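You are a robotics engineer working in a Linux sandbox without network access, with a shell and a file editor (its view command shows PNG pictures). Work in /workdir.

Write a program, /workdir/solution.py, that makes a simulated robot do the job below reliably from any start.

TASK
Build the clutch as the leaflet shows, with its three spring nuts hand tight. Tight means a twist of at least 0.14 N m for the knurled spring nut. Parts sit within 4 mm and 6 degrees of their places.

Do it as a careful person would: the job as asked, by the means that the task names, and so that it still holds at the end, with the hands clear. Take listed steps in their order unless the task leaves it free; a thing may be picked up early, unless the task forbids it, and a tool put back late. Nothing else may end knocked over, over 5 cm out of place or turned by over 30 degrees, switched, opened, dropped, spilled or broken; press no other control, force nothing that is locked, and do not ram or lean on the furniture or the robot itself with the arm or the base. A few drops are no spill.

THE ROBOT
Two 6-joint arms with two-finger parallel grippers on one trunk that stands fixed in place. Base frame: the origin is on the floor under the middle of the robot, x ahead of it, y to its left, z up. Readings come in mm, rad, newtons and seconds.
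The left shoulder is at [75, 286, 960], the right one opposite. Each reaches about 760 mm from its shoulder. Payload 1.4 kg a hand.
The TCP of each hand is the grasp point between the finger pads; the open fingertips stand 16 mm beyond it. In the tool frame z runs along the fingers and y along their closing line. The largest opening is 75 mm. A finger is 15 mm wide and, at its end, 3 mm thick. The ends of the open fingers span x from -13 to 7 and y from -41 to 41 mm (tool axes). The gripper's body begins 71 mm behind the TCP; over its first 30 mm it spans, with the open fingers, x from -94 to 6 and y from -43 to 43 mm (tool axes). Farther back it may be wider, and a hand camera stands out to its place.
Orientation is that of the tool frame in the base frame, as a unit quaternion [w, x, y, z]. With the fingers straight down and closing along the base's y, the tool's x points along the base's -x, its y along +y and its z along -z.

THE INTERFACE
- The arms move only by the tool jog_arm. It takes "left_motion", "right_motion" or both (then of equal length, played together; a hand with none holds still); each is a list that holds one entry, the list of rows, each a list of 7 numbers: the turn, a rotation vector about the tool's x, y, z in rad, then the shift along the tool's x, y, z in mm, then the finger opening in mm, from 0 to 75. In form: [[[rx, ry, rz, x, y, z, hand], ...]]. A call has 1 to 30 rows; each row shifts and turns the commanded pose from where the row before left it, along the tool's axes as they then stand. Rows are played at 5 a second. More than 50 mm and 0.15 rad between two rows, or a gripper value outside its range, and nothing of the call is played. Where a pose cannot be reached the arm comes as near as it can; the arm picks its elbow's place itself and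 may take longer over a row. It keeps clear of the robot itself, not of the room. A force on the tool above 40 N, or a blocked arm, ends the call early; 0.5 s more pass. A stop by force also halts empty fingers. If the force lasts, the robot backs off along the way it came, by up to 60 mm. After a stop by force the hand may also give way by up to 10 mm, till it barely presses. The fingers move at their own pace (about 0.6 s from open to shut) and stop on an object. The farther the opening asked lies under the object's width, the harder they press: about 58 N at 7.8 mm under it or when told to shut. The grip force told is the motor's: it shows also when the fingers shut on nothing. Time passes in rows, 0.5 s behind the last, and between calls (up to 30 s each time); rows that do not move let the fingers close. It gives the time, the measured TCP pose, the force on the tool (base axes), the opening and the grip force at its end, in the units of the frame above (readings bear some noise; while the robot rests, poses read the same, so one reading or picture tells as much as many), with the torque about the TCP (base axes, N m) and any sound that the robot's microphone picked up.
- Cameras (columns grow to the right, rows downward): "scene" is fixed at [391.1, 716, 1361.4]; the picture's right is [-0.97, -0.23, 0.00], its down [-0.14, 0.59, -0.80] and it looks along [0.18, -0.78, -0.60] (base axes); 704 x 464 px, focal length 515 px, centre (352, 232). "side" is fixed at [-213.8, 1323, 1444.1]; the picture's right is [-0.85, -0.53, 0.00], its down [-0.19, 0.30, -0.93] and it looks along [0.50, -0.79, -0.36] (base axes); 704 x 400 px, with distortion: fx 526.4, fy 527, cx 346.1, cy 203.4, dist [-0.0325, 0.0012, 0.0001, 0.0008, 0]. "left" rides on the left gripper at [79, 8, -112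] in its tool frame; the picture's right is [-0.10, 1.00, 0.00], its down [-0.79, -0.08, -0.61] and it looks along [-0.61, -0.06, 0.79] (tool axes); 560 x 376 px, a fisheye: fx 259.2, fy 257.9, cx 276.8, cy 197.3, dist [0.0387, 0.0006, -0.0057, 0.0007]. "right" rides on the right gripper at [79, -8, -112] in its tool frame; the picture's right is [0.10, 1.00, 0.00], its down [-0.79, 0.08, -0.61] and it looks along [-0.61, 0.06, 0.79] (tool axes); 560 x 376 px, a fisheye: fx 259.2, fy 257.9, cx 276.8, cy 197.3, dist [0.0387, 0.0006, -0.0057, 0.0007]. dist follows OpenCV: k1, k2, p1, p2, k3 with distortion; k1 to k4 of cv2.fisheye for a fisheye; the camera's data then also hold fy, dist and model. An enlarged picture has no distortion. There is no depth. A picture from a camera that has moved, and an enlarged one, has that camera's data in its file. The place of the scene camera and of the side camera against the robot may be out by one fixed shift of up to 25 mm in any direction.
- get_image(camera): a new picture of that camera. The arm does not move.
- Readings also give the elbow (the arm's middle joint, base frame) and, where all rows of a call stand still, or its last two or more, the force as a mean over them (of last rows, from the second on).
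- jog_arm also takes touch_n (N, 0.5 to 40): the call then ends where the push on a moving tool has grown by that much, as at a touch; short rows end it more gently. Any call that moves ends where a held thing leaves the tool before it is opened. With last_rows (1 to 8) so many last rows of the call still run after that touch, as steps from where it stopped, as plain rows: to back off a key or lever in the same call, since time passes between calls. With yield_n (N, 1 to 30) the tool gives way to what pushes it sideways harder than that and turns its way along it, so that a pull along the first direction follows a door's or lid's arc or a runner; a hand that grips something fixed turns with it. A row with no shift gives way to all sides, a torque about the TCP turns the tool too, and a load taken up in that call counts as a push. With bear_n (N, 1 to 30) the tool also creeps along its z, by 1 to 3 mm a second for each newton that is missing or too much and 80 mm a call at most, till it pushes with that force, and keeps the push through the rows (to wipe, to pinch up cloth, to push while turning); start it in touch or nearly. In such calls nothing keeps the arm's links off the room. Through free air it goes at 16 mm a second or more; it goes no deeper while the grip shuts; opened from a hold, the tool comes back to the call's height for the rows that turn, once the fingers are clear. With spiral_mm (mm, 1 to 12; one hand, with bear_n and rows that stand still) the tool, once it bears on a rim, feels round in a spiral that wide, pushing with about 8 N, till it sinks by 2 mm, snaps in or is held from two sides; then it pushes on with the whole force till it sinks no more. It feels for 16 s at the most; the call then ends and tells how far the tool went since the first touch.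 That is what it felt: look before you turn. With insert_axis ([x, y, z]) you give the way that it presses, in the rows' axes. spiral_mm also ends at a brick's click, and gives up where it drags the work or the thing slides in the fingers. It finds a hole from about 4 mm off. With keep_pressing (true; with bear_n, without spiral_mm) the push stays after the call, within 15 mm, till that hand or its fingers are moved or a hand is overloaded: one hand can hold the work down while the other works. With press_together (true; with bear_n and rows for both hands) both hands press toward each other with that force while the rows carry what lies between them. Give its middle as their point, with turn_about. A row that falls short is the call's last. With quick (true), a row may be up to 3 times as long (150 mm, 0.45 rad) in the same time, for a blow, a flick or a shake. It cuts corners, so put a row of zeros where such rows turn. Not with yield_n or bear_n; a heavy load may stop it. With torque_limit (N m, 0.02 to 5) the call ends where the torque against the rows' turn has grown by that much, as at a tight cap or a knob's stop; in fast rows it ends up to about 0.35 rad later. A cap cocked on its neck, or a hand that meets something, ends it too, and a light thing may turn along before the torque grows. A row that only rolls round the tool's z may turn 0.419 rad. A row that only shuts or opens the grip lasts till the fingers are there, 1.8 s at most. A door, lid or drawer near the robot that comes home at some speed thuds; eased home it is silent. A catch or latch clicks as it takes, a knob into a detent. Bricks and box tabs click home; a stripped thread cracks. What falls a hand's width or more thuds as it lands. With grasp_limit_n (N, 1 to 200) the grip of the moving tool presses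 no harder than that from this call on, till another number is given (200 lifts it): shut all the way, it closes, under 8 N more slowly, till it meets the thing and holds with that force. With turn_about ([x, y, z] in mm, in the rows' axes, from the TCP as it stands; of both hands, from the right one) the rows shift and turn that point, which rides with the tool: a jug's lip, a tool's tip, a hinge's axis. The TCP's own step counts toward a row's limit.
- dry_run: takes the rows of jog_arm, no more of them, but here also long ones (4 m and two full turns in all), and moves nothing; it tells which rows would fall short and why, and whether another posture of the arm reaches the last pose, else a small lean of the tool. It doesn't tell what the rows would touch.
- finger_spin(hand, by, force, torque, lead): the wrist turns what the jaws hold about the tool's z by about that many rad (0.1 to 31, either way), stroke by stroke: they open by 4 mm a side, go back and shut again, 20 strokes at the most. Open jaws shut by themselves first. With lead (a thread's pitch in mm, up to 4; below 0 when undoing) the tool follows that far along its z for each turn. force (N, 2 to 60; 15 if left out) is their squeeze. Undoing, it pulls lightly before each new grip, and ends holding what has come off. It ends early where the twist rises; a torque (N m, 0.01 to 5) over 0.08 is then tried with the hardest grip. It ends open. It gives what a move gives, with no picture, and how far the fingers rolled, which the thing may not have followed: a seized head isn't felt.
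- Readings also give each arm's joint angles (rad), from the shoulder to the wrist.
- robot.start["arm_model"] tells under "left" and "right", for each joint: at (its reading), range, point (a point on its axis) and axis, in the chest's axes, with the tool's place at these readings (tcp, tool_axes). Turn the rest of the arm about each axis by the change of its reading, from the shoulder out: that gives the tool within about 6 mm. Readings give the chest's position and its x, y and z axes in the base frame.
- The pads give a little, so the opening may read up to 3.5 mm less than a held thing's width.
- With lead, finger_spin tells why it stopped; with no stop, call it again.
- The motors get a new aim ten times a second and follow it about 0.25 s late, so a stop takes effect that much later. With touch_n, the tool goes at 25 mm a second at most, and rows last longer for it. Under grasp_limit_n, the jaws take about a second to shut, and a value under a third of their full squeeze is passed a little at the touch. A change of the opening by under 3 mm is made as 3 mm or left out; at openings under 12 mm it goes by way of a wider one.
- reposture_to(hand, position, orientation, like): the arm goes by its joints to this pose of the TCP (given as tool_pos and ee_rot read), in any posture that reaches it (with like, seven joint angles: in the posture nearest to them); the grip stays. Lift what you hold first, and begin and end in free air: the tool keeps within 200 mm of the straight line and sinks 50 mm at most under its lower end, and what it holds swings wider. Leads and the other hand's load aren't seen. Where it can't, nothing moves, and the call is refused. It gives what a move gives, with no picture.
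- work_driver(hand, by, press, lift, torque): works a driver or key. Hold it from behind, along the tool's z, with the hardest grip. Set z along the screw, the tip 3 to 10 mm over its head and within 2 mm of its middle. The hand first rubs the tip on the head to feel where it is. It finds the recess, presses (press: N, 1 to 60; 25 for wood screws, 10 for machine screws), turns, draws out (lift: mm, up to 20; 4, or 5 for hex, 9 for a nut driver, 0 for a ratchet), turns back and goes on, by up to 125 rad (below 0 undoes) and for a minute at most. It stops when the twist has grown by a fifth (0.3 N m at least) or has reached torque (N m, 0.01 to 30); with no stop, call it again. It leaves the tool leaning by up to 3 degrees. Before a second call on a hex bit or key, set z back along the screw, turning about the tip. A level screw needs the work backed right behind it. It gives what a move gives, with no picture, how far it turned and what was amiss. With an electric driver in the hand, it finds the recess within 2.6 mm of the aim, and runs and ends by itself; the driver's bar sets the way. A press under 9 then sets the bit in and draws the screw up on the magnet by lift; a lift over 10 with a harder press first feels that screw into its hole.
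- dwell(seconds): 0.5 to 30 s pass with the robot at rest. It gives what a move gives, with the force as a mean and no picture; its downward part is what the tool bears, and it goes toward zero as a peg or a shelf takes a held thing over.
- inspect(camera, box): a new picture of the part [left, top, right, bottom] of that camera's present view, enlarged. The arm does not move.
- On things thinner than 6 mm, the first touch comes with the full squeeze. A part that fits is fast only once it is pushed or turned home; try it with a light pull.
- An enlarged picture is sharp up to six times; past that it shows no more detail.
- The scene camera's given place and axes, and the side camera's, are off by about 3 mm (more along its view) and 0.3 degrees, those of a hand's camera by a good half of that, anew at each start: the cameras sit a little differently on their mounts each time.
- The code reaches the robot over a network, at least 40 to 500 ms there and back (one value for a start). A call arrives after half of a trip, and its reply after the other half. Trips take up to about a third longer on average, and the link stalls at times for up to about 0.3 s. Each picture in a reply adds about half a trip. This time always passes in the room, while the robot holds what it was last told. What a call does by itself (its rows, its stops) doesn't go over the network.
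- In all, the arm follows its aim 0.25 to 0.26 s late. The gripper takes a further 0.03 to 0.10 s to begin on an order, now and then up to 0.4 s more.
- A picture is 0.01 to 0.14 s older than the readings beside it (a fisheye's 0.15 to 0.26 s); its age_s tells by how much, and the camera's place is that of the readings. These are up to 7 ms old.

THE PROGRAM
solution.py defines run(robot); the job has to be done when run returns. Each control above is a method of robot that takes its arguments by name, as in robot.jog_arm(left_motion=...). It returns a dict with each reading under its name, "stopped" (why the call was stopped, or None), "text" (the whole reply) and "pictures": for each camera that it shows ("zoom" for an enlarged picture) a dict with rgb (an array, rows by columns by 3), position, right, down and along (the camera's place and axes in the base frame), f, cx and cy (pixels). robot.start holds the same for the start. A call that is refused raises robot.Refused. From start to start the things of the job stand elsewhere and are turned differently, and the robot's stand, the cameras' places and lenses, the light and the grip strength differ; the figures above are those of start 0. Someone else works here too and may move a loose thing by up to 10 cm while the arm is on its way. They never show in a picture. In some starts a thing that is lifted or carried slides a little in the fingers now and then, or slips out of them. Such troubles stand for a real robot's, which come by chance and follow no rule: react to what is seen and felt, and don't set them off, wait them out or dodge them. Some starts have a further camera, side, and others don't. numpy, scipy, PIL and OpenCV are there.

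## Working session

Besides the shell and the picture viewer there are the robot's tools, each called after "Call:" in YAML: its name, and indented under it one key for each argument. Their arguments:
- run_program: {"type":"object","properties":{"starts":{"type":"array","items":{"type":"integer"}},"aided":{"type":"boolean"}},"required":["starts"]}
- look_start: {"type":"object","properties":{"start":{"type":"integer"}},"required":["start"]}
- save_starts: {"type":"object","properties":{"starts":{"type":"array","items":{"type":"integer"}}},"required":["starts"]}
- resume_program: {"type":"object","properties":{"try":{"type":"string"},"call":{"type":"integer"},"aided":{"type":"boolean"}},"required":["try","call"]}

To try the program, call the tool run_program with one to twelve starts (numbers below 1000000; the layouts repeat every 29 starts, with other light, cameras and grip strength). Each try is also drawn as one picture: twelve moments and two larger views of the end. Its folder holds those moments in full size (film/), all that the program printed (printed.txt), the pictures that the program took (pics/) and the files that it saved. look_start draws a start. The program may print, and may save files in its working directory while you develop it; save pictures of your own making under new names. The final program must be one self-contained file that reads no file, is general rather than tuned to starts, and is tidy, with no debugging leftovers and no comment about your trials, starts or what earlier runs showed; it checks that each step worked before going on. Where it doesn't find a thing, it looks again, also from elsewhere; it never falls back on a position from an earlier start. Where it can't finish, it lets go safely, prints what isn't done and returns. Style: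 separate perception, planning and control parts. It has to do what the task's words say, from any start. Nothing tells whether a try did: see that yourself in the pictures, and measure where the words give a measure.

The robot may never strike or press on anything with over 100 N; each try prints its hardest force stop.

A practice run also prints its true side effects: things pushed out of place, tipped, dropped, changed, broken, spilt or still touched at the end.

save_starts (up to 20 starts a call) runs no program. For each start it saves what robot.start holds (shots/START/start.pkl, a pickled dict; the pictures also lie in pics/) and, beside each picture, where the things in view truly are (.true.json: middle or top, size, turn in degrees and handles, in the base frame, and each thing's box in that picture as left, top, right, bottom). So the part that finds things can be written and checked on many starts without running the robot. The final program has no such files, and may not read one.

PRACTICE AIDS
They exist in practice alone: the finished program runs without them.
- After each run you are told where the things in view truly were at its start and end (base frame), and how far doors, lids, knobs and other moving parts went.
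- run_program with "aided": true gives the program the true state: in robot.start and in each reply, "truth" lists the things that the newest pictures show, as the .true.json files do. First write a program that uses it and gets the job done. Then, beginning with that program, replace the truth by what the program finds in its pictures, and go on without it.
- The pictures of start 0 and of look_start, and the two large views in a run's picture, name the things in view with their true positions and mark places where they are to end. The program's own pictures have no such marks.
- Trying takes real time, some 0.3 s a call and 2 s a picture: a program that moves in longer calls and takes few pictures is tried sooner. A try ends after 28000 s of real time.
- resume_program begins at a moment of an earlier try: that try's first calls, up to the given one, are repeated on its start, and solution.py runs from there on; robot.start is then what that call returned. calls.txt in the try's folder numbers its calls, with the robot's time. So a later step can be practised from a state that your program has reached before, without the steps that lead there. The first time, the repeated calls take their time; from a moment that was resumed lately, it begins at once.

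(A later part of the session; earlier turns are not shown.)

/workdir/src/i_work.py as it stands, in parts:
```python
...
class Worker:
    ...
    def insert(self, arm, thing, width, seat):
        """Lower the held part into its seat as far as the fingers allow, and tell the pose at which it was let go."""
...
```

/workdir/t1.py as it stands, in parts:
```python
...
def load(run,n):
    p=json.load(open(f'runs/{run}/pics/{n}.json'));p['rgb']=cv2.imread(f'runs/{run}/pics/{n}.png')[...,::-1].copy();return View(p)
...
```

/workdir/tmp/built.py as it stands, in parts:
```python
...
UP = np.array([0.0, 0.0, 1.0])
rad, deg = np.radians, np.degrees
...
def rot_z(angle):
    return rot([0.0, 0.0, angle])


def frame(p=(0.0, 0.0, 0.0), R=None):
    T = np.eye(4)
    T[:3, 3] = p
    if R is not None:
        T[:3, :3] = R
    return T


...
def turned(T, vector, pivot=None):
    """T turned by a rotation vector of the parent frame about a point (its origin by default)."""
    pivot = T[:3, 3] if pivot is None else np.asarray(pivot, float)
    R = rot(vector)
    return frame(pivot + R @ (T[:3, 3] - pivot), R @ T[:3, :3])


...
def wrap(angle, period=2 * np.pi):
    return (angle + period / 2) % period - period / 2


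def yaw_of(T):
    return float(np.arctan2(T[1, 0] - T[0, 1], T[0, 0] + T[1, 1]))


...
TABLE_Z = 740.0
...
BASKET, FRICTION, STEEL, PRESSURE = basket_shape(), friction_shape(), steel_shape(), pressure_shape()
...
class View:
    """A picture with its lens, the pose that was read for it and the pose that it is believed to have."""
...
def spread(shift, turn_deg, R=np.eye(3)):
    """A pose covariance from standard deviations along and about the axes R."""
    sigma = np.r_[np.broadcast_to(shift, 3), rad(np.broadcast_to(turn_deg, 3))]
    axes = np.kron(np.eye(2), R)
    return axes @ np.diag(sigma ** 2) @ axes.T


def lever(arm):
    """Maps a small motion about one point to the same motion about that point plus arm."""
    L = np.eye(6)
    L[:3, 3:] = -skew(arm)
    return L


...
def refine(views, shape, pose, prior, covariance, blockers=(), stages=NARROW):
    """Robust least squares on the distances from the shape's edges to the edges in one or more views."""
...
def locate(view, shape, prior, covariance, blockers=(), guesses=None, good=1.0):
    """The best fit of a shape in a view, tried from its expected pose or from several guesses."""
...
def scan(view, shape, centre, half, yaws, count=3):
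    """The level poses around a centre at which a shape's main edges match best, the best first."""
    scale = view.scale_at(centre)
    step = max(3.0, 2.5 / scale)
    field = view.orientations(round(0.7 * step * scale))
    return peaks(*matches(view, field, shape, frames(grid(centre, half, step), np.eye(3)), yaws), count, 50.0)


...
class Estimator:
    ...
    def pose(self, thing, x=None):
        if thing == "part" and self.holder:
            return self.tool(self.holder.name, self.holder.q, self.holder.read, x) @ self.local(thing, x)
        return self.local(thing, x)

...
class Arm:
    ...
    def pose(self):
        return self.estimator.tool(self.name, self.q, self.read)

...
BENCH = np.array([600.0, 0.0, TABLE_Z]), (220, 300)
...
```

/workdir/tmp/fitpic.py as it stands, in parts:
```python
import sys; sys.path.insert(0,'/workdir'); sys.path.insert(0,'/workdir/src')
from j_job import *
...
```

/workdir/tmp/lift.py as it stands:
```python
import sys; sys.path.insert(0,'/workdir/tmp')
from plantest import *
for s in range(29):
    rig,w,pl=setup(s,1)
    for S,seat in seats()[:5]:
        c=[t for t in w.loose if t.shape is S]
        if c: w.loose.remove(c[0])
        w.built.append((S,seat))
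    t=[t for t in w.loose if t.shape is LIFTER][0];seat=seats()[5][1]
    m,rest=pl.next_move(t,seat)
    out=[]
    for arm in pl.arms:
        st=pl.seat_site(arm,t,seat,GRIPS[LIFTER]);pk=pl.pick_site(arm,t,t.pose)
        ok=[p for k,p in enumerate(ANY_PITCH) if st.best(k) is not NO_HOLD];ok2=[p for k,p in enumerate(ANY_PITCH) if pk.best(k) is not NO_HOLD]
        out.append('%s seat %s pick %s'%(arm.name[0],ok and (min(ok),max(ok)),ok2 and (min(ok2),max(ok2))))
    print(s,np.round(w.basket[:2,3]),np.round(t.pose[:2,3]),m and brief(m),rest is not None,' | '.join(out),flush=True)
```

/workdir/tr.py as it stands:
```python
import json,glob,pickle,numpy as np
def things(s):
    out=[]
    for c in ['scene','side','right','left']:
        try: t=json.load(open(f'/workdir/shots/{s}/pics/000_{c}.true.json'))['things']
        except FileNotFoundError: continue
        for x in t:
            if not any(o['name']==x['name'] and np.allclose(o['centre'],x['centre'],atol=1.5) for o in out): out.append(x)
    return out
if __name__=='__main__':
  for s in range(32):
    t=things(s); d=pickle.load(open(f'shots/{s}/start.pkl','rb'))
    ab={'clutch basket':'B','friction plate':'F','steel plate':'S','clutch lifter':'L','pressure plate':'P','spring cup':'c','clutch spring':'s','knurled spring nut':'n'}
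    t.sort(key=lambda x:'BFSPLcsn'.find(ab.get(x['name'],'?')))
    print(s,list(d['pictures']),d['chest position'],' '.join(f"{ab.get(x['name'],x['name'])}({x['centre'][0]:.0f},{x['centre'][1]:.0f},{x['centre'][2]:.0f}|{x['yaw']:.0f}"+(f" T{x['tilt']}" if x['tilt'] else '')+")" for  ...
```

```bash
cd /workdir && cat src/g_control.py; sed -n 395,492p src/b_shapes.py
```

```text
from f_plan import *


# ======================================================================================
# CONTROL 1: moving an arm by true poses, and taking pictures
# ======================================================================================
class Trouble(Exception):
    """A step did not work; the job looks again and tries anew."""


class Swung(Trouble):
    """The fingers have closed in on a part, but they still hold it."""


class Lost(Trouble):
    """A part is no longer where it was; it is likely to be near a place."""

    def __init__(self, message, place):
        super().__init__(message)
        self.place = place


class Arm:
    SAG = 7.0

    def __init__(self, rig, name, kinematics):
        self.rig, self.name, self.kinematics, self.estimator = rig, name, kinematics, rig.estimator
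        self.read = None
        self.note(rig.robot.start)
        self.command, self.opening, self.in_step = self.read, min(self.gap, 75.0), True
        self.lens = View(name, rig.robot.start["pictures"][name])
        self.mount = inv(self.read) @ self.lens.read_pose
        self.load, self.load_gap, self.lead = None, 0.0, np.zeros(6)

    def note(self, reply):
        """Take in the readings; the joint angles are made to agree with the finer pose reading."""
        name, before = self.name, self.read
        q = np.array(reply[name + "_joint angles"])[MOVING_JOINTS]
        position = np.array(reply[name + "_tool_pos"])
        stated = Rotation.from_quat(np.roll(reply[name + "_ee_rot"], -1)).as_matrix()
        T, J = self.kinematics.jacobian(q)
        weight = np.r_[[1 / 0.1] * 3, [1 / 0.0007] * 3]
        A = np.vstack([J * weight[:, None], np.eye(6) / 0.0007])
        q = q + np.linalg.lstsq(A, np.r_[weight * offset(frame(position, stated), T), np.zeros(6)], rcond=None)[0]
        read = frame(position, self.kinematics.forward(q)[:3, :3])
        if before is not None and not np.array_equal(q, self.q):
            moved = offset(read, before)
            self.estimator.travelled(name, norm(moved[:3]) + 200 * norm(moved[3:]), q - self.q)
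        self.q, self.read, self.gap = q, read, reply[name + "_finger_gap"]
        self.force, self.torque = np.array(reply[name + "_wrist_force"]), np.array(reply[name + "_wrist_torque"])

    @property
    def pose(self):
        return self.estimator.tool(self.name, self.q, self.read)

    @property
    def camera(self):
        return self.pose @ self.estimator.mount(self.name, self.mount)

    @property
    def other(self):
        return next(arm for arm in self.rig.arms.values() if arm is not self)

    @property
    def skeleton(self):
        return self.kinematics.skeleton(self.q)

    @property
    def outline(self):
        """The outermost points of the hand and of what it holds, in the tool's frame."""
        corners = hand(round(self.gap)).corners.reshape(-1, 3)
        return np.vstack([corners, self.load.bounds(self.estimator.local("part"))]) if self.load else corners

    def twist_about(self, point):
        """The torque (N m) that is felt about the vertical through a point, the joints' friction included."""
        return self.torque[2] + np.cross(self.pose[:3, 3] - point, self.force)[2] / 1000

    def azimuth_of(self, point):
        away = np.asarray(point) - self.kinematics.base
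        return float(np.arctan2(away[1], away[0]))

    def postures(self, poses):
        """Roughly, the joint readings for true tool poses, and how far they are from the limits of reach."""
        errors, x = self.estimator.errors[self.name], self.estimator.state(self.name)
        poses = poses @ inv(nudged(np.eye(4), x[ArmErrors.TOOL]))
        poses[..., :3, 3] -= errors.shift(x, poses)
        q, spare = self.kinematics.solve(poses)
        q = q - errors.slack(x, q)
        return q, self.kinematics.margin(q, spare)

    def reading_for(self, pose):
        """The reading at which the tool truly has a pose."""
        read = pose
        for _ in range(4):
            read = read @ inv(self.estimator.tool(self.name, self.kinematics.solve(read)[0], read)) @ pose
        return read

    def play(self, commands, openings=None, **options):
        """Send commanded poses, in the frame of the readings, as rows; tell why they were cut short, if so."""
        openings = [self.opening] * len(commands) if openings is None else openings
        for first in range(0, len(commands), 30):
            rows, last = [], self.command
            for pose, opening in zip(commands[first:first + 30], openings[first:first + 30]):
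                step = inv(last) @ pose
                rows.append([*map(float, rotvec(step[:3, :3])), *map(float, step[:3, 3]), float(opening)])
                last = pose
            reply = self.rig.move("jog_arm", **{self.name + "_motion": [rows]}, **options)
            self.command, self.opening = last, rows[-1][6]
            reason = reply["stopped"] or next((f"{key}: {reply[key]}" for key in reply if "out of reach" in key), None)
            if reason:
                self.command, self.in_step = shifted(self.read, self.SAG * UP), False
            if self.load and abs(self.gap - self.load_gap) > 0.8: log("  gap", self.load_gap, self.gap)  # DEV
            self.check_load()
            if reason:
                return reason
        return None

    def check_load(self):
        if self.load and self.gap < self.load_gap - min(4.5, self.load_gap / 2):
            load, self.load = self.load, None
            self.set_opening(self.opening)
            if self.gap < 0.6:
                raise Lost(f"the {load.name} slipped out of the {self.name} hand", self.pose[:3, 3])
            self.load, self.load_gap = load, self.gap
            raise Swung(f"the {load.name} has swung round in the {self.name} hand")

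    def resume(self):
        """After a call was cut short, tie the commanded pose to the present one again, if the arm has room for that."""
        if not self.in_step:
            goal = shifted(self.read, self.SAG * UP)
            with contextlib.suppress(Trouble):
                self.rig.move("reposture_to", hand=self.name, position=goal[:3, 3].tolist(),
                              orientation=np.roll(Rotation.from_matrix(goal[:3, :3]).as_quat(), 1).tolist(),
                              like=np.insert(self.q, 2, 0.0).tolist())
                self.command, self.in_step = goal, True
            if not self.in_step: log("resume refused")  # DEV

    @staticmethod
    def straight(start, goal, step, turn=0.1):
        way = offset(goal, start)
        count = int(max(1, np.ceil(norm(way[:3]) / step), np.ceil(norm(way[3:]) / turn)))
        return [nudged(start, way * (i + 1) / count) for i in range(count)]

    def swing_over(self, start, goal, step):
        """Commands along an eased line in joint space, lifted where the hand or its load would dip."""
        q = self.kinematics.solve(np.array([start, goal]))[0]
        outline = self.outline
        for count in itertools.count(2):
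            t = np.linspace(0, 1, count + 1)
            postures = q[0] + np.outer(t - np.sin(2 * np.pi * t) / (8 * np.pi), q[1] - q[0])
            poses = [start, *map(self.kinematics.forward, postures[1:-1]), goal]
            hops = np.array([offset(b, a) for a, b in zip(poses, poses[1:])])
            if np.linalg.norm(hops[:, :3], axis=1).max() < step and np.linalg.norm(hops[:, 3:], axis=1).max() < 0.11:
                break
        heights = [lowest(self.estimator.tool(self.name, *pair), outline) for pair in zip(postures, poses)]
        level = min(heights[0], heights[-1], CLEAR_Z + self.SAG)
        return [shifted(pose, max(level - height, 0) * UP) for pose, height in zip(poses[1:], heights[1:])], postures

    def travel(self, goal, opening=None, precedence=True):
        """Rise clear of the work, swing over and come down to a true pose; the other arm gives way if need be."""
        reason = ""
        for _ in range(3):
            rise, drop = (max(CLEAR_Z - lowest(pose, self.outline), 0.0) for pose in (self.pose, goal))
            if rise > 10:
                self.play(self.straight(self.command, shifted(self.command, (rise + 5) * UP), 15.0))
            if precedence and "other arm" in reason:
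                self.other.park(precedence=False)
            self.resume()
            over = shifted(self.reading_for(shifted(goal, drop * UP)), self.SAG * UP)
            commands, postures = self.swing_over(self.command, over, 25.0 if self.load else 35.0)
            gaps = [apart(self.kinematics.skeleton(q), self.other.skeleton) for q in postures]
            if precedence and min(gaps) < min(ARMS_APART - 20, max(gaps[0] - 5, gaps[-1] + 1)):
                self.other.park(precedence=False)
            if drop:
                commands += self.straight(over, shifted(self.reading_for(goal), self.SAG * UP), 15.0)
            commands += commands[-1:] * 2
            reason = self.play(commands, None if opening is None else [opening] * len(commands))
            if not reason:
                log("travel", self.name, "lag", fmt(offset(self.read, self.command)), "r %.0f" % norm((self.read[:3, 3] - self.kinematics.base)[:2]))  # DEV
                return self.note_lead()
        raise Trouble(f"the {self.name} arm did not get to its goal")

    def park(self, precedence=True):
        spot = parking(self.kinematics)
        if norm(offset(spot, self.pose)) > 45:
            self.travel(spot, precedence=precedence)

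    def shift(self, step, pace=10.0, **options):
        """Move by a step (a shift, or a shift and a turn) from the present command."""
        commands = self.straight(self.command, nudged(self.command, np.r_[step, np.zeros(6 - len(step))]), pace)
        return self.play(commands + commands[-1:], **options)

    def set_opening(self, opening, **options):
        return self.play([self.command] * 2, [opening] * 2, **options)

    def note_lead(self):
        """Note how far the command lies from the tool in free air."""
        self.lead = offset(self.command, self.read)

    @property
    def pressing(self):
        """How much farther (mm) the command lies below the tool than when it came down through free air."""
        return self.read[2, 3] - self.command[2, 3] + self.lead[2]

    def miss(self, goal, point):
        """What a point of the tool still has to shift, and the tool to turn, to reach a goal pose."""
        pose = self.pose
        return np.r_[apply(goal, point) - apply(pose, point), offset(goal, pose)[3:]]

    def correct(self, step, point):
        """Shift and turn the command about a point of the tool, never far from where the tool is."""
        wanted = turned(shifted(self.command, step[:3]), step[3:], apply(self.command, point) + step[:3])
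        limit = np.r_[[9.0] * 2, 14.0, [rad(6)] * 3] + np.abs(step) * (norm(step[:3]) > 8)
        lead = np.clip(offset(wanted, self.read), np.minimum(self.lead, 0) - limit, np.maximum(self.lead, 0) + limit)
        commands = self.straight(self.command, nudged(self.read, lead), 6.0, 0.05)
        if self.play(commands + commands[-1:]):
            raise Trouble(f"the {self.name} arm was stopped")

    def settle(self, goal, point, across, upright, turn_deg, tries=8):
        """Correct the command until the tool rests at a goal pose, within some tolerances; tell if it does."""
        trace = []  # DEV
        for attempt in range(tries + 1):
            miss = self.miss(goal, point)
            trace.append(fmt(miss))  # DEV
            close = norm(miss[:2]) < across and abs(miss[2]) < upright and norm(miss[3:]) < rad(turn_deg)
            if close or attempt == tries:
                log("  settle", attempt, trace[0], "->", trace[-1], "press %.1f" % self.pressing, "" if close else "UNSETTLED")  # DEV
                return close
            miss[2] *= abs(miss[2]) > 0.6 * upright
            self.correct(0.8 * miss, point)

    def lower(self, goal, point, pace=3.0, most=7.0, patience=1):
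        """Come straight down to a goal pose, pressing no farther than most; tell the height that is left.

        Where it is held up, the tool keeps feeling toward the goal's vertical for some more steps."""
        trace = []  # DEV
        for _ in range(60):
            miss = self.miss(goal, point)
            trace.append("%.1f,%.1f,%.1f/%.0f" % (*miss[:3], self.pressing))  # DEV
            patience -= self.pressing > most - 1.5
            if miss[2] > -0.7 or patience < 0:
                break
            step = miss * np.r_[[0.7 if norm(miss[:2]) > 0.3 else 0.0] * 2, 1.0, [0.5] * 3]
            step[2] = max(step[2] + np.clip(self.pressing - 1.0, 0.0, -0.6 * step[2]), -pace, self.pressing - most)
            self.correct(step, point)
        log("  lower", " ".join(trace), "turn", np.round(deg(miss[3:]), 1))  # DEV
        return -miss[2]

    def feel_about(self):
        """Circle ever wider while the tool is held up, till it sinks."""
        centre, height = self.command, self.pose[2, 3]
        for radius in (3.0, 5.0, 7.0, 9.0):
            if self.play([shifted(centre, polar(radius, a)) for a in np.arange(13) * np.pi / 6] + [centre] * 2):
                raise Trouble(f"the {self.name} arm was stopped")
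            log("  felt about", radius, height - self.pose[2, 3])  # DEV
            if self.pose[2, 3] < height - 1.5:
                return


class Rig:
    """The robot with its two arms, its cameras and what has been learnt about them."""

    def __init__(self, robot):
        self.robot = robot
        start = robot.start
        chest = frame(start["chest position"], Rotation.from_matrix(np.array(start["chest axes"]).T).as_matrix())
        kinematics = {name: Kinematics(start["arm_model"][name], chest) for name in ("left", "right")}
        self.estimator = Estimator(kinematics)
        self.arms = {name: Arm(self, name, k) for name, k in kinematics.items()}
        self.fixed = {name: View(name, picture) for name, picture in start["pictures"].items()
                      if name not in self.arms}

    def ask(self, tool, **arguments):
        try:
            reply = getattr(self.robot, tool)(**arguments)
        except self.robot.Refused as refusal:
            raise Trouble(f"{tool} was refused: {refusal}") from refusal
        replied(tool, reply)  # DEV
        return reply

    def move(self, tool, **arguments):
        reply = self.ask(tool, **arguments)
        for arm in self.arms.values():
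            arm.note(reply)
        return reply

    def register(self, view):
        if view.camera in self.arms:
            arm = self.arms[view.camera]
            view.q, view.mount, view.read_tool = arm.q, arm.mount, arm.read
        view.pose = self.estimator.camera(view)
        view.blockers = [(hand(round(arm.gap)), arm.pose) for arm in self.arms.values()]
        return view

    def picture(self, camera):
        return self.register(View(camera, self.ask("get_image", camera=camera)["pictures"][camera]))

    def zoom(self, camera, points, padding=8.0):
        """An enlarged picture that holds the points with some padding (mm), or None if they are out of view."""
        if camera in self.arms:
            lens, pose = self.arms[camera].lens, self.arms[camera].camera
        else:
            lens = self.fixed[camera]
            pose = self.estimator.camera(lens)
        points = np.atleast_2d(points)
        pixels = lens.project(points, pose)
        pad = padding * lens.focal[0] / np.linalg.norm(points - pose[:3, 3], axis=1).min()
        low, high = np.maximum(pixels.min(0) - pad, 0), np.minimum(pixels.max(0) + pad, lens.size)
        if (high - low).min() < 8:
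            return None
        box = [int(low[0]), int(low[1]), int(np.ceil(high[0])), int(np.ceil(high[1]))]
        return self.register(View(camera, self.ask("inspect", camera=camera, box=box)["pictures"]["zoom"]))

    def calibrate_mount(self, arm):
        """Learn how a hand's camera sits from where its own fingers show."""
        fingers = Fingers(arm.gap)
        view = self.register(arm.lens)
        for _ in range(2):
            view.blockers = []
            H = self.estimator.sighting(view, lambda x: self.estimator.tool(arm.name, arm.q, arm.read, x), ())
            fit = locate(view, fingers, arm.pose, H @ self.estimator.P @ H.T + spread(0.3, 0.05))
            if fit.quality > 0.55:
                self.estimator.see_fingers(view, fit)
            log("mount", arm.name, fit.quality, fmt(self.estimator.state(arm.name)[ArmErrors.MOUNT]))  # DEV
            view = view is arm.lens and self.zoom(arm.name, apply(arm.pose, fingers.edges(arm.mount[:3, 3])[0]), 3.0)
            self.solid(0, r, 9, top, (x, y, 0))

    def hides(self, points, eye):
        """Only what stands in a socket is hidden."""
        hidden = np.zeros(len(points), bool)
        for centre, _, r, _, top, _ in self.solids:
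            hidden |= (np.linalg.norm(points[:, :2] - centre[:2], axis=1) < r - 3.0) & (points[:, 2] < top)
        return hidden


PLATE_TRAY = Tray("plate tray", np.pi, list(itertools.product((-75, 75), (-75, 75))), [])
PARTS_TRAY = Tray("parts tray", 2 * np.pi, [(75, 75), (75, -75)],
                  [(x, y, 2.5, 17) for x in (-115, -75, -35) for y in (100, 40, -20)] + [(-75, -105, 9.5, 20)])
BASKET, FRICTION, STEEL, PRESSURE = basket_shape(), friction_shape(), steel_shape(), pressure_shape()
LIFTER, CUP, SPRING, NUT = lifter_shape(), cup_shape(), Spring(), nut_shape()
LEAFLET = [FRICTION, STEEL, FRICTION, STEEL, FRICTION, LIFTER, PRESSURE, *[CUP] * 3, *[SPRING] * 3, *[NUT] * 3]
KINDS = list(dict.fromkeys(LEAFLET))
PLATES = (FRICTION, PRESSURE, STEEL)

FINGER_END, FINGER_BACK, FINGER_FRONT = 15.5, 7.3, -3.2
PAD = np.array([2.0, 0.0, 11.0])


class Hand:
    """The gripper at one opening, in the tool's frame, as convex pieces that each want some berth."""

    # A piece has two cross sections: z, x from and to, y from and to (for a finger: beyond its inner face).
    TIP = ((FINGER_END, FINGER_FRONT, FINGER_BACK, 0.0, 2.9), (-10.8, -26.0, 7.5, 0.0, 7.6))
    ROOT = ((-10.8, -26.0, 7.5, 0.3, 7.6), (-62.0, -85.0, 8.0, 2.5, 28.0))
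    BODY = (((-60.0, -99.0, 10.0, -44.0, 44.0), (-95.0, -95.0, 10.0, -44.0, 44.0)),
            ((-95.0, -76.0, -12.0, -32.0, 32.0), (-215.0, -76.0, -12.0, -32.0, 32.0)))
    CAMERA = (((-104.0, 66.0, 89.0, -28.0, 28.0), (-124.0, 66.0, 102.5, -28.0, 28.0)),
              ((-112.0, -12.0, 70.0, -14.0, 14.0), (-130.0, -12.0, 70.0, -14.0, 14.0)))
    BERTHS = np.array([0.0, 0.0, 1.0, 1.0, 4.0, 4.0, 4.0, 4.0])

    def __init__(self, gap):
        self.gap = gap
        pieces = [self.piece(sections, side, gap / 2) for sections in (self.TIP, self.ROOT) for side in (-1, 1)]
        pieces += [self.piece(sections) for sections in self.BODY + self.CAMERA]
        self.planes = np.array([self.faces(*piece) for piece in pieces])
        self.corners = np.array([[(x, y, z) for z, *sides in piece for x in sides[:2] for y in sides[2:]]
                                 for piece in pieces])

    @staticmethod
    def piece(sections, side=1, aside=0.0):
        return np.array([[z, x0, x1, *sorted(side * (np.array([y0, y1]) + aside))] for z, x0, x1, y0, y1 in sections])

    @staticmethod
    def faces(low, high):
        """The outward normals and offsets of a piece's six faces."""
        slope = (high[1:] - low[1:]) / (high[0] - low[0])
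        normals = np.array([[0, 0, 1], [0, 0, -1], [-1, 0, slope[0]], [1, 0, -slope[1]], [0, -1, slope[2]],
                            [0, 1, -slope[3]]])
        limits = np.r_[low[0], -high[0], (low[1:] - slope * low[0]) * [-1, 1, -1, 1]]
        return np.c_[normals, limits] / np.linalg.norm(normals, axis=1)[:, None]

    def hides(self, points, eye):
        hidden = np.zeros(len(points), bool)
        for planes in self.planes[:6]:
            outside, rate = points @ planes[:, :3].T - planes[:, 3] - 1.0, (eye - points) @ planes[:, :3].T
            crossing = -outside / np.where(np.abs(rate) < 1e-9, 1e-9, rate)
            hidden |= np.where(rate < 0, crossing, 0).max(1) < np.where(rate >= 0, crossing, 1).min(1)
        return hidden

    def clearance(self, points):
        """How far the nearest of some points stays outside the pieces' berths."""
        planes = self.planes.reshape(-1, 4)
        outside = (planes[:, :3] @ points.T - planes[:, 3:]).reshape(len(self.planes), 6, -1).max(1)
        return float((outside - self.BERTHS[:, None]).min(initial=np.inf))


@functools.lru_cache(maxsize=None)
def hand(gap):
    return Hand(gap)


class Fingers(Shape):
    """The edges of the fingers at one opening, as a thing to be fitted."""

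    CORNERS = np.array([(6.94, 2.78, 16.51), (7.04, 7.6, -10.79), (7.49, 17.3, -35.0), (7.25, 0.04, 15.15),
                        (-3.18, 0.03, 15.36), (-15.99, -0.05, 0.0), (-34.67, 1.31, -20.0)])
    EDGES = ((0, 1, 14), (1, 2, 20), (3, 0, 3), (3, 4, 6), (4, 5, 10), (5, 6, 12))

    def __init__(self, gap):
        super().__init__("fingers", 0.0, 0.0)
        self.gap = gap

    def edges(self, eye):
        points, tangents = [], []
        for side, (a, b, n) in itertools.product((-1, 1), self.EDGES):
            if b < 4 or self.gap / 2 - side * eye[1] > 10:
                first, last = (self.CORNERS[[a, b]] + [0, self.gap / 2, 0]) * [1, side, 1]
                points.append(first + (last - first) * np.linspace(0.1, 0.9, n)[:, None])
                tangents.append(np.tile(unit(last - first), (n, 1)))
        return np.vstack(points), np.vstack(tangents), np.ones(sum(map(len, points)), bool)

    def hides(self, points, eye):
        return np.zeros(len(points), bool)
```

```bash
cd /workdir && cat > tmp/yawtest.py <<'E'
import sys,glob,time; sys.path.insert(0,'/workdir'); sys.path.insert(0,'/workdir/src')
from j_job import *
from tr import things
def view(p,name):
    d=json.load(open(p+'.json'));d['rgb']=cv2.imread(p+'.png')[...,::-1].copy();return View(name,d)
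runs=sorted(glob.glob('runs/0[23]*_*/pics/004_zoom.png'))
part=int(sys.argv[1])
for p in runs[part::2]:
    run=p.split('/')[1]; s=int(run.split('start')[1])
    if not os.path.exists(p.replace('004_zoom','003_scene')): continue
    tb=[t for t in things(s%29) if t['name']=='clutch basket'][0]
    v=view(p[:-4],'scene'); w=view(p[:-12]+'003_scene','scene')
    g=scan(w,BASKET,*BENCH,rad(np.arange(0,90,10)),count=4)[0]
    guess=scan(v,BASKET,g[:3,3],(24,24),rad(np.arange(0,90,3)),count=1)[0]
    doubt=spread(14,0.35)+spread([8,8,0.1],[0.01,0.01,5])
    out={}
    t=time.time()
    for i in range(8):
        f=locate(v,BASKET,turned(guess,i*np.pi/4*UP),doubt,[],good=0.5)
        out[round(deg(wrap(yaw_of(f.pose)-rad(tb['yaw']))))]=f.quality
    ks=sorted(out,key=lambda k:(k+22)%360)
    print(run,'scan off %4.0f'%deg(wrap(yaw_of(guess)-rad(tb['yaw']),np.pi/2)),' '.join('%4d:%.2f'%(k,out[k]) for k in ks),'margin %.2f'%(out[ks[0]]-max(out[k] for k in ks[1:])),'%.1fs'%(time.time()-t),flush=True)
E
(python3 tmp/yawtest.py 0 > tmp/y0.txt 2>&1 & python3 tmp/yawtest.py 1 > tmp/y1.txt 2>&1; wait); cat tmp/y0.txt tmp/y1.txt | sort
```

```text
030_start232 scan off    2    0:0.72   45:0.52   90:0.58  135:0.54 -180:0.65 -134:0.55  -90:0.58  -45:0.53 margin 0.07 0.6s
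030_start233 scan off    1    0:0.74   45:0.53   90:0.60  135:0.55 -180:0.66 -135:0.57  -90:0.59  -45:0.55 margin 0.08 0.6s
030_start236 scan off    1    0:0.73   45:0.59   90:0.62  135:0.57 -180:0.65 -135:0.58  -90:0.64  -45:0.55 margin 0.07 0.6s
030_start241 scan off   -1    0:0.73   45:0.52   90:0.62  135:0.55  180:0.64 -135:0.57  -90:0.62  -45:0.53 margin 0.10 0.5s
031_start910 scan off    2    0:0.73   45:0.52   90:0.60  135:0.57 -180:0.64 -135:0.57  -90:0.60  -45:0.54 margin 0.09 0.6s
031_start911 scan off    0    0:0.72   45:0.54   90:0.62  135:0.58  180:0.64 -135:0.57  -90:0.62  -45:0.53 margin 0.08 0.6s
031_start912 scan off   -1    0:0.73   46:0.53   90:0.59  135:0.57 -180:0.65 -134:0.56  -90:0.60  -45:0.53 margin 0.08 0.5s
031_start913 scan off   -1    0:0.74   45:0.55   90:0.62  135:0.59  180:0.67 -135:0.58  -90:0.61  -45:0.59 margin 0.07 0.5s
031_start914 scan off    1    0:0.72   45:0.53   90:0.57  135:0.55  180:0.65 -135:0.54  -90:0.58  -45:0.52 margin 0.07 0.6s
031_start915 scan off   -2   -1:0.72   45:0.54   89:0.60  134:0.57  179:0.66 -135:0.54  -91:0.61  -46:0.55 margin 0.06 0.5s
031_start916 scan off   -2    0:0.69   45:0.55   90:0.61  135:0.55  180:0.63 -135:0.56  -90:0.61  -45:0.55 margin 0.06 0.6s
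031_start917 scan off   -1    0:0.73   45:0.60   90:0.61  135:0.58  180:0.67 -135:0.58  -90:0.63  -45:0.56 margin 0.06 0.6s
032_start293 scan off   -2    0:0.73   45:0.58   90:0.62  135:0.58  180:0.68 -135:0.59  -90:0.63  -45:0.57 margin 0.06 0.6s
032_start297 scan off   -1    0:0.71   46:0.50   90:0.58  135:0.54 -180:0.62 -134:0.54  -90:0.58  -45:0.51 margin 0.09 0.6s
032_start298 scan off    1    0:0.53   45:0.40   90:0.51  134:0.40 -180:0.52 -135:0.40  -90:0.51  -46:0.39 margin 0.01 0.6s
032_start302 scan off    0    0:0.74   45:0.54   89:0.60  134:0.60  180:0.66 -135:0.59  -91:0.59  -46:0.56 margin 0.08 0.6s
032_start305 scan off    1    0:0.56   48:0.34   90:0.46  135:0.36 -179:0.45 -132:0.35  -90:0.46  -45:0.35 margin 0.10 0.8s
032_start306 scan off    1    0:0.71   45:0.54   89:0.60  134:0.57  180:0.66 -135:0.54  -90:0.60  -46:0.55 margin 0.06 0.6s
032_start308 scan off    2    0:0.72   45:0.51   90:0.60  135:0.51 -180:0.63 -135:0.53  -90:0.59  -45:0.52 margin 0.09 0.6s
032_start311 scan off    0    1:0.73   46:0.54   91:0.60  135:0.56 -179:0.66 -134:0.57  -89:0.59  -45:0.54 margin 0.07 0.6s
032_start312 scan off    0    0:0.68   45:0.57   90:0.57  135:0.55  180:0.62 -135:0.57  -90:0.59  -45:0.54 margin 0.06 0.6s
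032_start314 scan off    2    0:0.73   45:0.54   90:0.60  135:0.57 -180:0.66 -135:0.54  -90:0.61  -45:0.55 margin 0.07 0.6s
032_start316 scan off    0    0:0.73   45:0.57   90:0.61  135:0.59 -180:0.65 -135:0.58  -90:0.64  -45:0.54 margin 0.08 0.6s
032_start317 scan off    1    0:0.73   45:0.55   90:0.60  135:0.56  180:0.64 -135:0.56  -90:0.60  -45:0.50 margin 0.09 0.6s
033_start1452 scan off   -1   -1:0.71   44:0.54   89:0.59  134:0.56  179:0.63 -136:0.57  -91:0.61  -46:0.51 margin 0.08 0.6s
033_start1455 scan off   -1    0:0.71   45:0.51   90:0.60  135:0.55 -180:0.64 -135:0.53  -90:0.59  -45:0.53 margin 0.07 0.6s
033_start1456 scan off    0    0:0.71   45:0.56   90:0.60  135:0.58  180:0.63 -135:0.58  -90:0.62  -45:0.53 margin 0.07 0.6s
033_start1460 scan off    0    0:0.71   45:0.53   90:0.57  135:0.55  180:0.64 -135:0.55  -90:0.57  -45:0.53 margin 0.06 0.6s
033_start1461 scan off   -1    0:0.69   45:0.52   90:0.58  135:0.57 -180:0.62 -134:0.57  -90:0.57  -45:0.54 margin 0.07 0.6s
033_start1463 scan off   -1    0:0.67   46:0.51   90:0.63  135:0.53 -180:0.65 -134:0.51  -90:0.62  -45:0.53 margin 0.02 0.5s
033_start1464 scan off   -1    0:0.74   45:0.54   90:0.62  134:0.60  180:0.66 -135:0.59  -90:0.60  -46:0.58 margin 0.08 0.6s
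033_start1467 scan off    1    0:0.73   45:0.59   90:0.62  135:0.60  180:0.67 -135:0.60  -90:0.66  -45:0.56 margin 0.07 0.7s
033_start1469 scan off   -1    0:0.72   45:0.52   90:0.60  135:0.57  180:0.64 -135:0.56  -90:0.61  -45:0.53 margin 0.08 0.6s
033_start1470 scan off  -45    1:0.73   46:0.59   91:0.62  136:0.61 -179:0.66 -134:0.60  -89:0.66  -44:0.55 margin 0.07 0.6s
033_start1473 scan off    0    0:0.72   44:0.57   90:0.60  134:0.58  180:0.64 -135:0.59  -90:0.63  -46:0.54 margin 0.07 0.7s
033_start1475 scan off   -0    0:0.73   45:0.53   90:0.60  135:0.59 -180:0.64 -135:0.56  -90:0.59  -45:0.54 margin 0.09 0.6s
034_start1470 scan off  -45    1:0.73   46:0.59   91:0.62  136:0.61 -179:0.66 -134:0.60  -89:0.66  -44:0.55 margin 0.07 0.6s
034_start1478 scan off    1    0:0.72   45:0.58   90:0.60  135:0.59 -180:0.65 -135:0.61  -90:0.62  -45:0.55 margin 0.07 0.7s
035_start1470 scan off  -45    1:0.73   46:0.59   91:0.62  136:0.61 -179:0.66 -134:0.60  -89:0.66  -44:0.55 margin 0.07 0.7s
035_start2031 scan off    1    0:0.73   45:0.57   90:0.64  135:0.58 -180:0.68 -135:0.59  -90:0.63  -45:0.58 margin 0.05 0.6s
035_start2032 scan off    2    0:0.71   45:0.55   90:0.61  135:0.57  180:0.63 -135:0.57  -90:0.62  -45:0.53 margin 0.08 0.6s
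035_start2033 scan off    1    0:0.72   45:0.51   90:0.56  135:0.57 -180:0.63 -135:0.54  -90:0.57  -45:0.52 margin 0.09 0.6s
035_start2034 scan off    1    0:0.72   45:0.53   90:0.57  135:0.57 -180:0.64 -134:0.54  -90:0.59  -45:0.54 margin 0.08 0.6s
035_start2044 scan off   -1    0:0.74   45:0.54   90:0.61  135:0.59  180:0.66 -135:0.57  -90:0.60  -45:0.58 margin 0.07 0.6s
035_start2047 scan off   -2    0:0.73   45:0.54   90:0.59  134:0.56  180:0.66 -135:0.57  -90:0.58  -46:0.54 margin 0.07 0.6s
035_start2049 scan off   -1    0:0.71   45:0.53   90:0.61  135:0.60 -180:0.63 -135:0.55  -90:0.61  -45:0.55 margin 0.08 0.6s
035_start2051 scan off    3    0:0.74   45:0.57   90:0.62  135:0.56 -180:0.67 -135:0.60  -90:0.62  -45:0.54 margin 0.07 0.6s
035_start2055 scan off   -0    0:0.72   45:0.58   90:0.62  135:0.57 -180:0.65 -135:0.58  -90:0.62  -45:0.54 margin 0.07 0.6s
035_start2056 scan off  -45    0:0.73   46:0.59   91:0.63  135:0.61 -180:0.65 -134:0.61  -89:0.65  -45:0.56 margin 0.08 0.6s
035_start2057 scan off    1    0:0.73   45:0.56   90:0.62  135:0.58 -180:0.65 -135:0.59  -90:0.62  -45:0.54 margin 0.08 0.6s
```

```bash
cd /workdir && cat > tmp/yawtest2.py <<'E'
import sys,glob,time; sys.path.insert(0,'/workdir'); sys.path.insert(0,'/workdir/src')
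from j_job import *
from tr import things
def view(p,name):
    d=json.load(open(p+'.json'));d['rgb']=cv2.imread(p+'.png')[...,::-1].copy();return View(name,d)
runs=sorted(glob.glob('runs/03[235]_*/pics/004_zoom.png'))
part=int(sys.argv[1])
for p in runs[part::2]:
    run=p.split('/')[1]; s=int(run.split('start')[1])
    tb=[t for t in things(s%29) if t['name']=='clutch basket'][0]
    B=frame([*tb['centre'][:2],TABLE_Z],rot_z(rad(tb['yaw'])))
    line=[]
    for z in sorted(glob.glob(p[:-12]+'0[01]?_zoom.png'))[3:6]:
        v=view(z[:-4],'left')
        L=lever(B[:3,3]-v.eye)
        f=locate(v,BASKET,B,L@spread(12,4)@L.T)
        f=locate(v,BASKET,f.pose,spread(3,2))
        q=[refine([v],BASKET,f.pose@T,f.pose@T,spread(1.0,0.5)).quality for T in FRICTION.turns]
        line.append('%.2f/%.2f(%d)'%(q[0],q[0]-max(q[1:]),45*(1+np.argmax(q[1:]))))
    print(run,*line,flush=True)
E
(python3 tmp/yawtest2.py 0 > tmp/y0.txt 2>&1 & python3 tmp/yawtest2.py 1 > tmp/y1.txt 2>&1; wait); cat tmp/y0.txt tmp/y1.txt | sort
```

```text
032_start293 0.69/0.08(180) 0.72/0.09(180) 0.73/0.09(180)
032_start297 0.70/0.07(180) 0.74/0.07(180) 0.71/0.07(180)
032_start298 0.69/0.07(180) 0.72/0.07(180) 0.73/0.08(180)
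032_start302 0.72/0.05(180) 0.72/0.08(180) 0.74/0.08(180)
032_start305 0.67/0.08(180) 0.73/0.09(180) 0.73/0.08(180)
032_start306 0.69/0.06(180) 0.71/0.08(180) 0.70/0.08(180)
032_start308 0.70/0.06(180) 0.72/0.06(180) 0.73/0.08(180)
032_start311 0.69/0.06(180) 0.71/0.07(180) 0.71/0.08(180)
032_start312 0.67/0.05(180) 0.70/0.07(180) 0.71/0.07(180)
032_start314 0.70/0.07(180) 0.73/0.09(180) 0.74/0.10(180)
032_start316 0.68/0.07(180) 0.72/0.08(180) 0.74/0.09(180)
032_start317 0.70/0.06(180) 0.74/0.10(180) 0.71/0.09(180)
033_start1452 0.70/0.07(180) 0.74/0.10(180) 0.74/0.09(180)
033_start1455 0.71/0.07(180) 0.74/0.08(180) 0.73/0.09(180)
033_start1456 0.64/0.07(180) 0.72/0.08(180) 0.70/0.08(180)
033_start1460 0.69/0.08(180) 0.71/0.06(180) 0.73/0.07(180)
033_start1461 0.70/0.05(180) 0.74/0.10(180) 0.73/0.09(180)
033_start1463 0.68/0.05(180) 0.72/0.08(180) 0.73/0.08(180)
033_start1464 0.67/0.07(180) 0.73/0.08(180) 0.73/0.08(180)
033_start1467 0.69/0.06(180) 0.73/0.07(180) 0.73/0.07(180)
033_start1469 0.72/0.07(180) 0.74/0.07(180) 0.73/0.08(180)
033_start1470 0.68/0.08(180) 0.72/0.07(180) 0.72/0.08(180)
033_start1473 0.69/0.08(180) 0.74/0.09(180) 0.73/0.10(180)
033_start1475 0.69/0.06(90) 0.71/0.08(180) 0.69/0.06(180)
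035_start1470 0.68/0.08(180) 0.72/0.07(180) 0.72/0.08(180)
035_start2031 0.70/0.08(180) 0.70/0.07(180) 0.72/0.06(180)
035_start2032 0.68/0.08(180) 0.72/0.09(180) 0.72/0.09(180)
035_start2033 0.66/0.06(180) 0.68/0.08(180) 0.70/0.08(180)
035_start2034 0.69/0.07(180) 0.72/0.09(180) 0.73/0.08(180)
035_start2044 0.70/0.08(180) 0.73/0.09(180) 0.74/0.09(180)
035_start2047 0.70/0.06(180) 0.72/0.08(180) 0.73/0.07(180)
035_start2049 0.72/0.07(180) 0.74/0.07(180) 0.73/0.08(180)
035_start2051 0.68/0.07(180) 0.71/0.07(180) 0.72/0.09(180)
035_start2055 0.70/0.07(90) 0.71/0.09(180) 0.70/0.05(180)
035_start2056 0.70/0.08(180) 0.74/0.08(180) 0.74/0.09(180)
035_start2057 0.69/0.06(180) 0.73/0.08(180) 0.71/0.09(180)
```

```bash
cd /workdir && grep -n "\.sight(" src/*.py | grep -v "^src/h_look.py.*BASKET)" | wc -l; grep -n "least=0.45\|sight(.*0\.[0-9]*)" src/*.py; (timeout 500 python3 tmp/lift.py > tmp/lift_before.txt 2>&1; cut -c1-170 tmp/lift_before.txt)
```

```text
9
src/e_world.py:152:    def sight(self, view, thing, least=0.45):
src/i_work.py:111:        if arm.gap > 6 and world.sight(self.scout.part_view(arm.name, 20.0), thing):
0 [604. -52.] [ 564. -283.] r c0.9 p45/45 a-19/31 o13 z49 False l seat (50, 65) pick [] | r seat (35, 65) pick (-25, 60)
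1 [593. -15.] [ 486. -275.] r c0.9 p50/50 a3/-35 o13 z48 False l seat (40, 75) pick [] | r seat (40, 75) pick (-40, 60)
2 [558.  -1.] [ 522. -347.] r c0.9 p50/50 a-3/45 o13 z48 False l seat (30, 75) pick [] | r seat (35, 75) pick (-25, 60)
3 [584.  -8.] [ 461. -338.] r c0.9 p50/50 a-1/39 o13 z48 False l seat (35, 70) pick [] | r seat (40, 65) pick (-45, 60)
4 [665.  45.] [ 558. -274.] r c0.0 p20/20 a-1/1 o13 z0 True l seat (50, 70) pick [] | r seat (65, 70) pick (-40, 60)
5 [528.   3.] [ 414. -355.] r c0.8 p45/45 a-1/-23 o13 z48 False l seat (-35, 75) pick [] | r seat (25, 75) pick (-45, 60)
6 [550.  50.] [ 410. -326.] r c0.8 p45/45 a3/25 o13 z49 False l seat (25, 65) pick [] | r seat (35, 70) pick (-45, 60)
7 [593. -57.] [ 412. -371.] r c0.9 p50/50 a1/-45 o13 z48 False l seat (45, 75) pick [] | r seat (35, 75) pick (-45, 60)
8 [581.  -2.] [ 452. -285.] r c0.9 p50/50 a-17/-37 o13 z48 False l seat (35, 75) pick [] | r seat (40, 75) pick (-25, 60)
9 [488. 106.] [ 338. -177.] r c0.8 p45/45 a35/6 o13 z48 False l seat (-40, 70) pick [] | r seat (35, 70) pick (-45, 60)
10 [600. -50.] [ 532. -299.] r c0.8 p45/45 a-1/35 o13 z49 False l seat (45, 70) pick [] | r seat (35, 70) pick (-40, 60)
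11 [595.  13.] [ 536. -337.] r c0.7 p45/45 a1/7 o13 z48 False l seat (45, 75) pick [] | r seat (40, 75) pick (-40, 60)
12 [ 584. -101.] [ 415. -465.] r c0.7 p45/45 a1/0 o13 z48 False l seat (70, 75) pick [] | r seat (25, 75) pick (-45, 60)
13 [551. -44.] [ 446. -399.] r c0.8 p45/45 a2/-12 o13 z48 False l seat (40, 75) pick [] | r seat (25, 75) pick (-45, 60)
14 [531. 114.] [ 440. -170.] l c0.8 p45/45 a-3/-4 o13 z49 False l seat (15, 75) pick (35, 60) | r seat (50, 65) pick (-45, 60)
15 [593.   0.] [ 454. -336.] r c0.9 p50/50 a-2/36 o13 z48 False l seat (40, 70) pick [] | r seat (40, 70) pick (-45, 60)
16 [529.   7.] [ 528. -382.] r c0.7 p45/45 a0/5 o13 z48 False l seat (-40, 75) pick [] | r seat (25, 75) pick (-45, 60)
17 [624.   0.] [ 569. -396.] r c1.0 p55/55 a5/28 o13 z48 False l seat (45, 70) pick [] | r seat (45, 70) pick (-45, 60)
18 [539. -56.] [ 363. -369.] r c0.9 p45/45 a-27/28 o13 z49 False l seat (35, 70) pick [] | r seat (20, 60) pick (-45, 60)
19 [ 560. -119.] [ 423. -497.] r c0.9 p45/45 a5/-46 o13 z49 False l seat (45, 75) pick [] | r seat (-40, 75) pick (-45, 60)
20 [595.  60.] [ 443. -303.] r c1.2 p60/60 a-1/35 o13 z49 False l seat (35, 70) pick [] | r seat (50, 70) pick (-45, 60)
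21 [638. -22.] [ 424. -261.] r c1.0 p55/55 a5/32 o13 z48 False l seat (50, 75) pick [] | r seat (45, 70) pick (-45, 60)
22 [ 600. -100.] [ 500. -485.] r c0.8 p45/45 a5/40 o13 z49 False l seat (50, 70) pick [] | r seat (35, 70) pick (-45, 60)
23 [502. -14.] [ 489. -395.] r c0.8 p45/45 a5/33 o13 z49 False l seat (25, 70) pick [] | r seat (-35, 65) pick (-45, 60)
24 [508. 110.] [ 437. -299.] r c0.8 p45/45 a2/-27 o13 z48 False l seat (-40, 75) pick [] | r seat (40, 75) pick (-45, 60)
25 [648. -47.] [ 520. -420.] r c0.8 p0/0 a-105/-4 o13 z0 True l seat (65, 75) pick [] | r seat (45, 75) pick (-5, 5)
26 [566.  -2.] [ 479. -326.] r c0.8 p45/45 a4/30 o13 z49 False l seat (35, 70) pick [] | r seat (35, 70) pick (-40, 60)
27 [599.   7.] [ 443. -368.] r c0.8 p45/45 a-5/-13 o13 z49 False l seat (45, 75) pick [] | r seat (40, 75) pick (-45, 60)
28 [506. -11.] [ 536. -397.] r c0.8 p45/45 a-3/32 o13 z49 False l seat (25, 70) pick [] | r seat (20, 65) pick (-45, 60)
```

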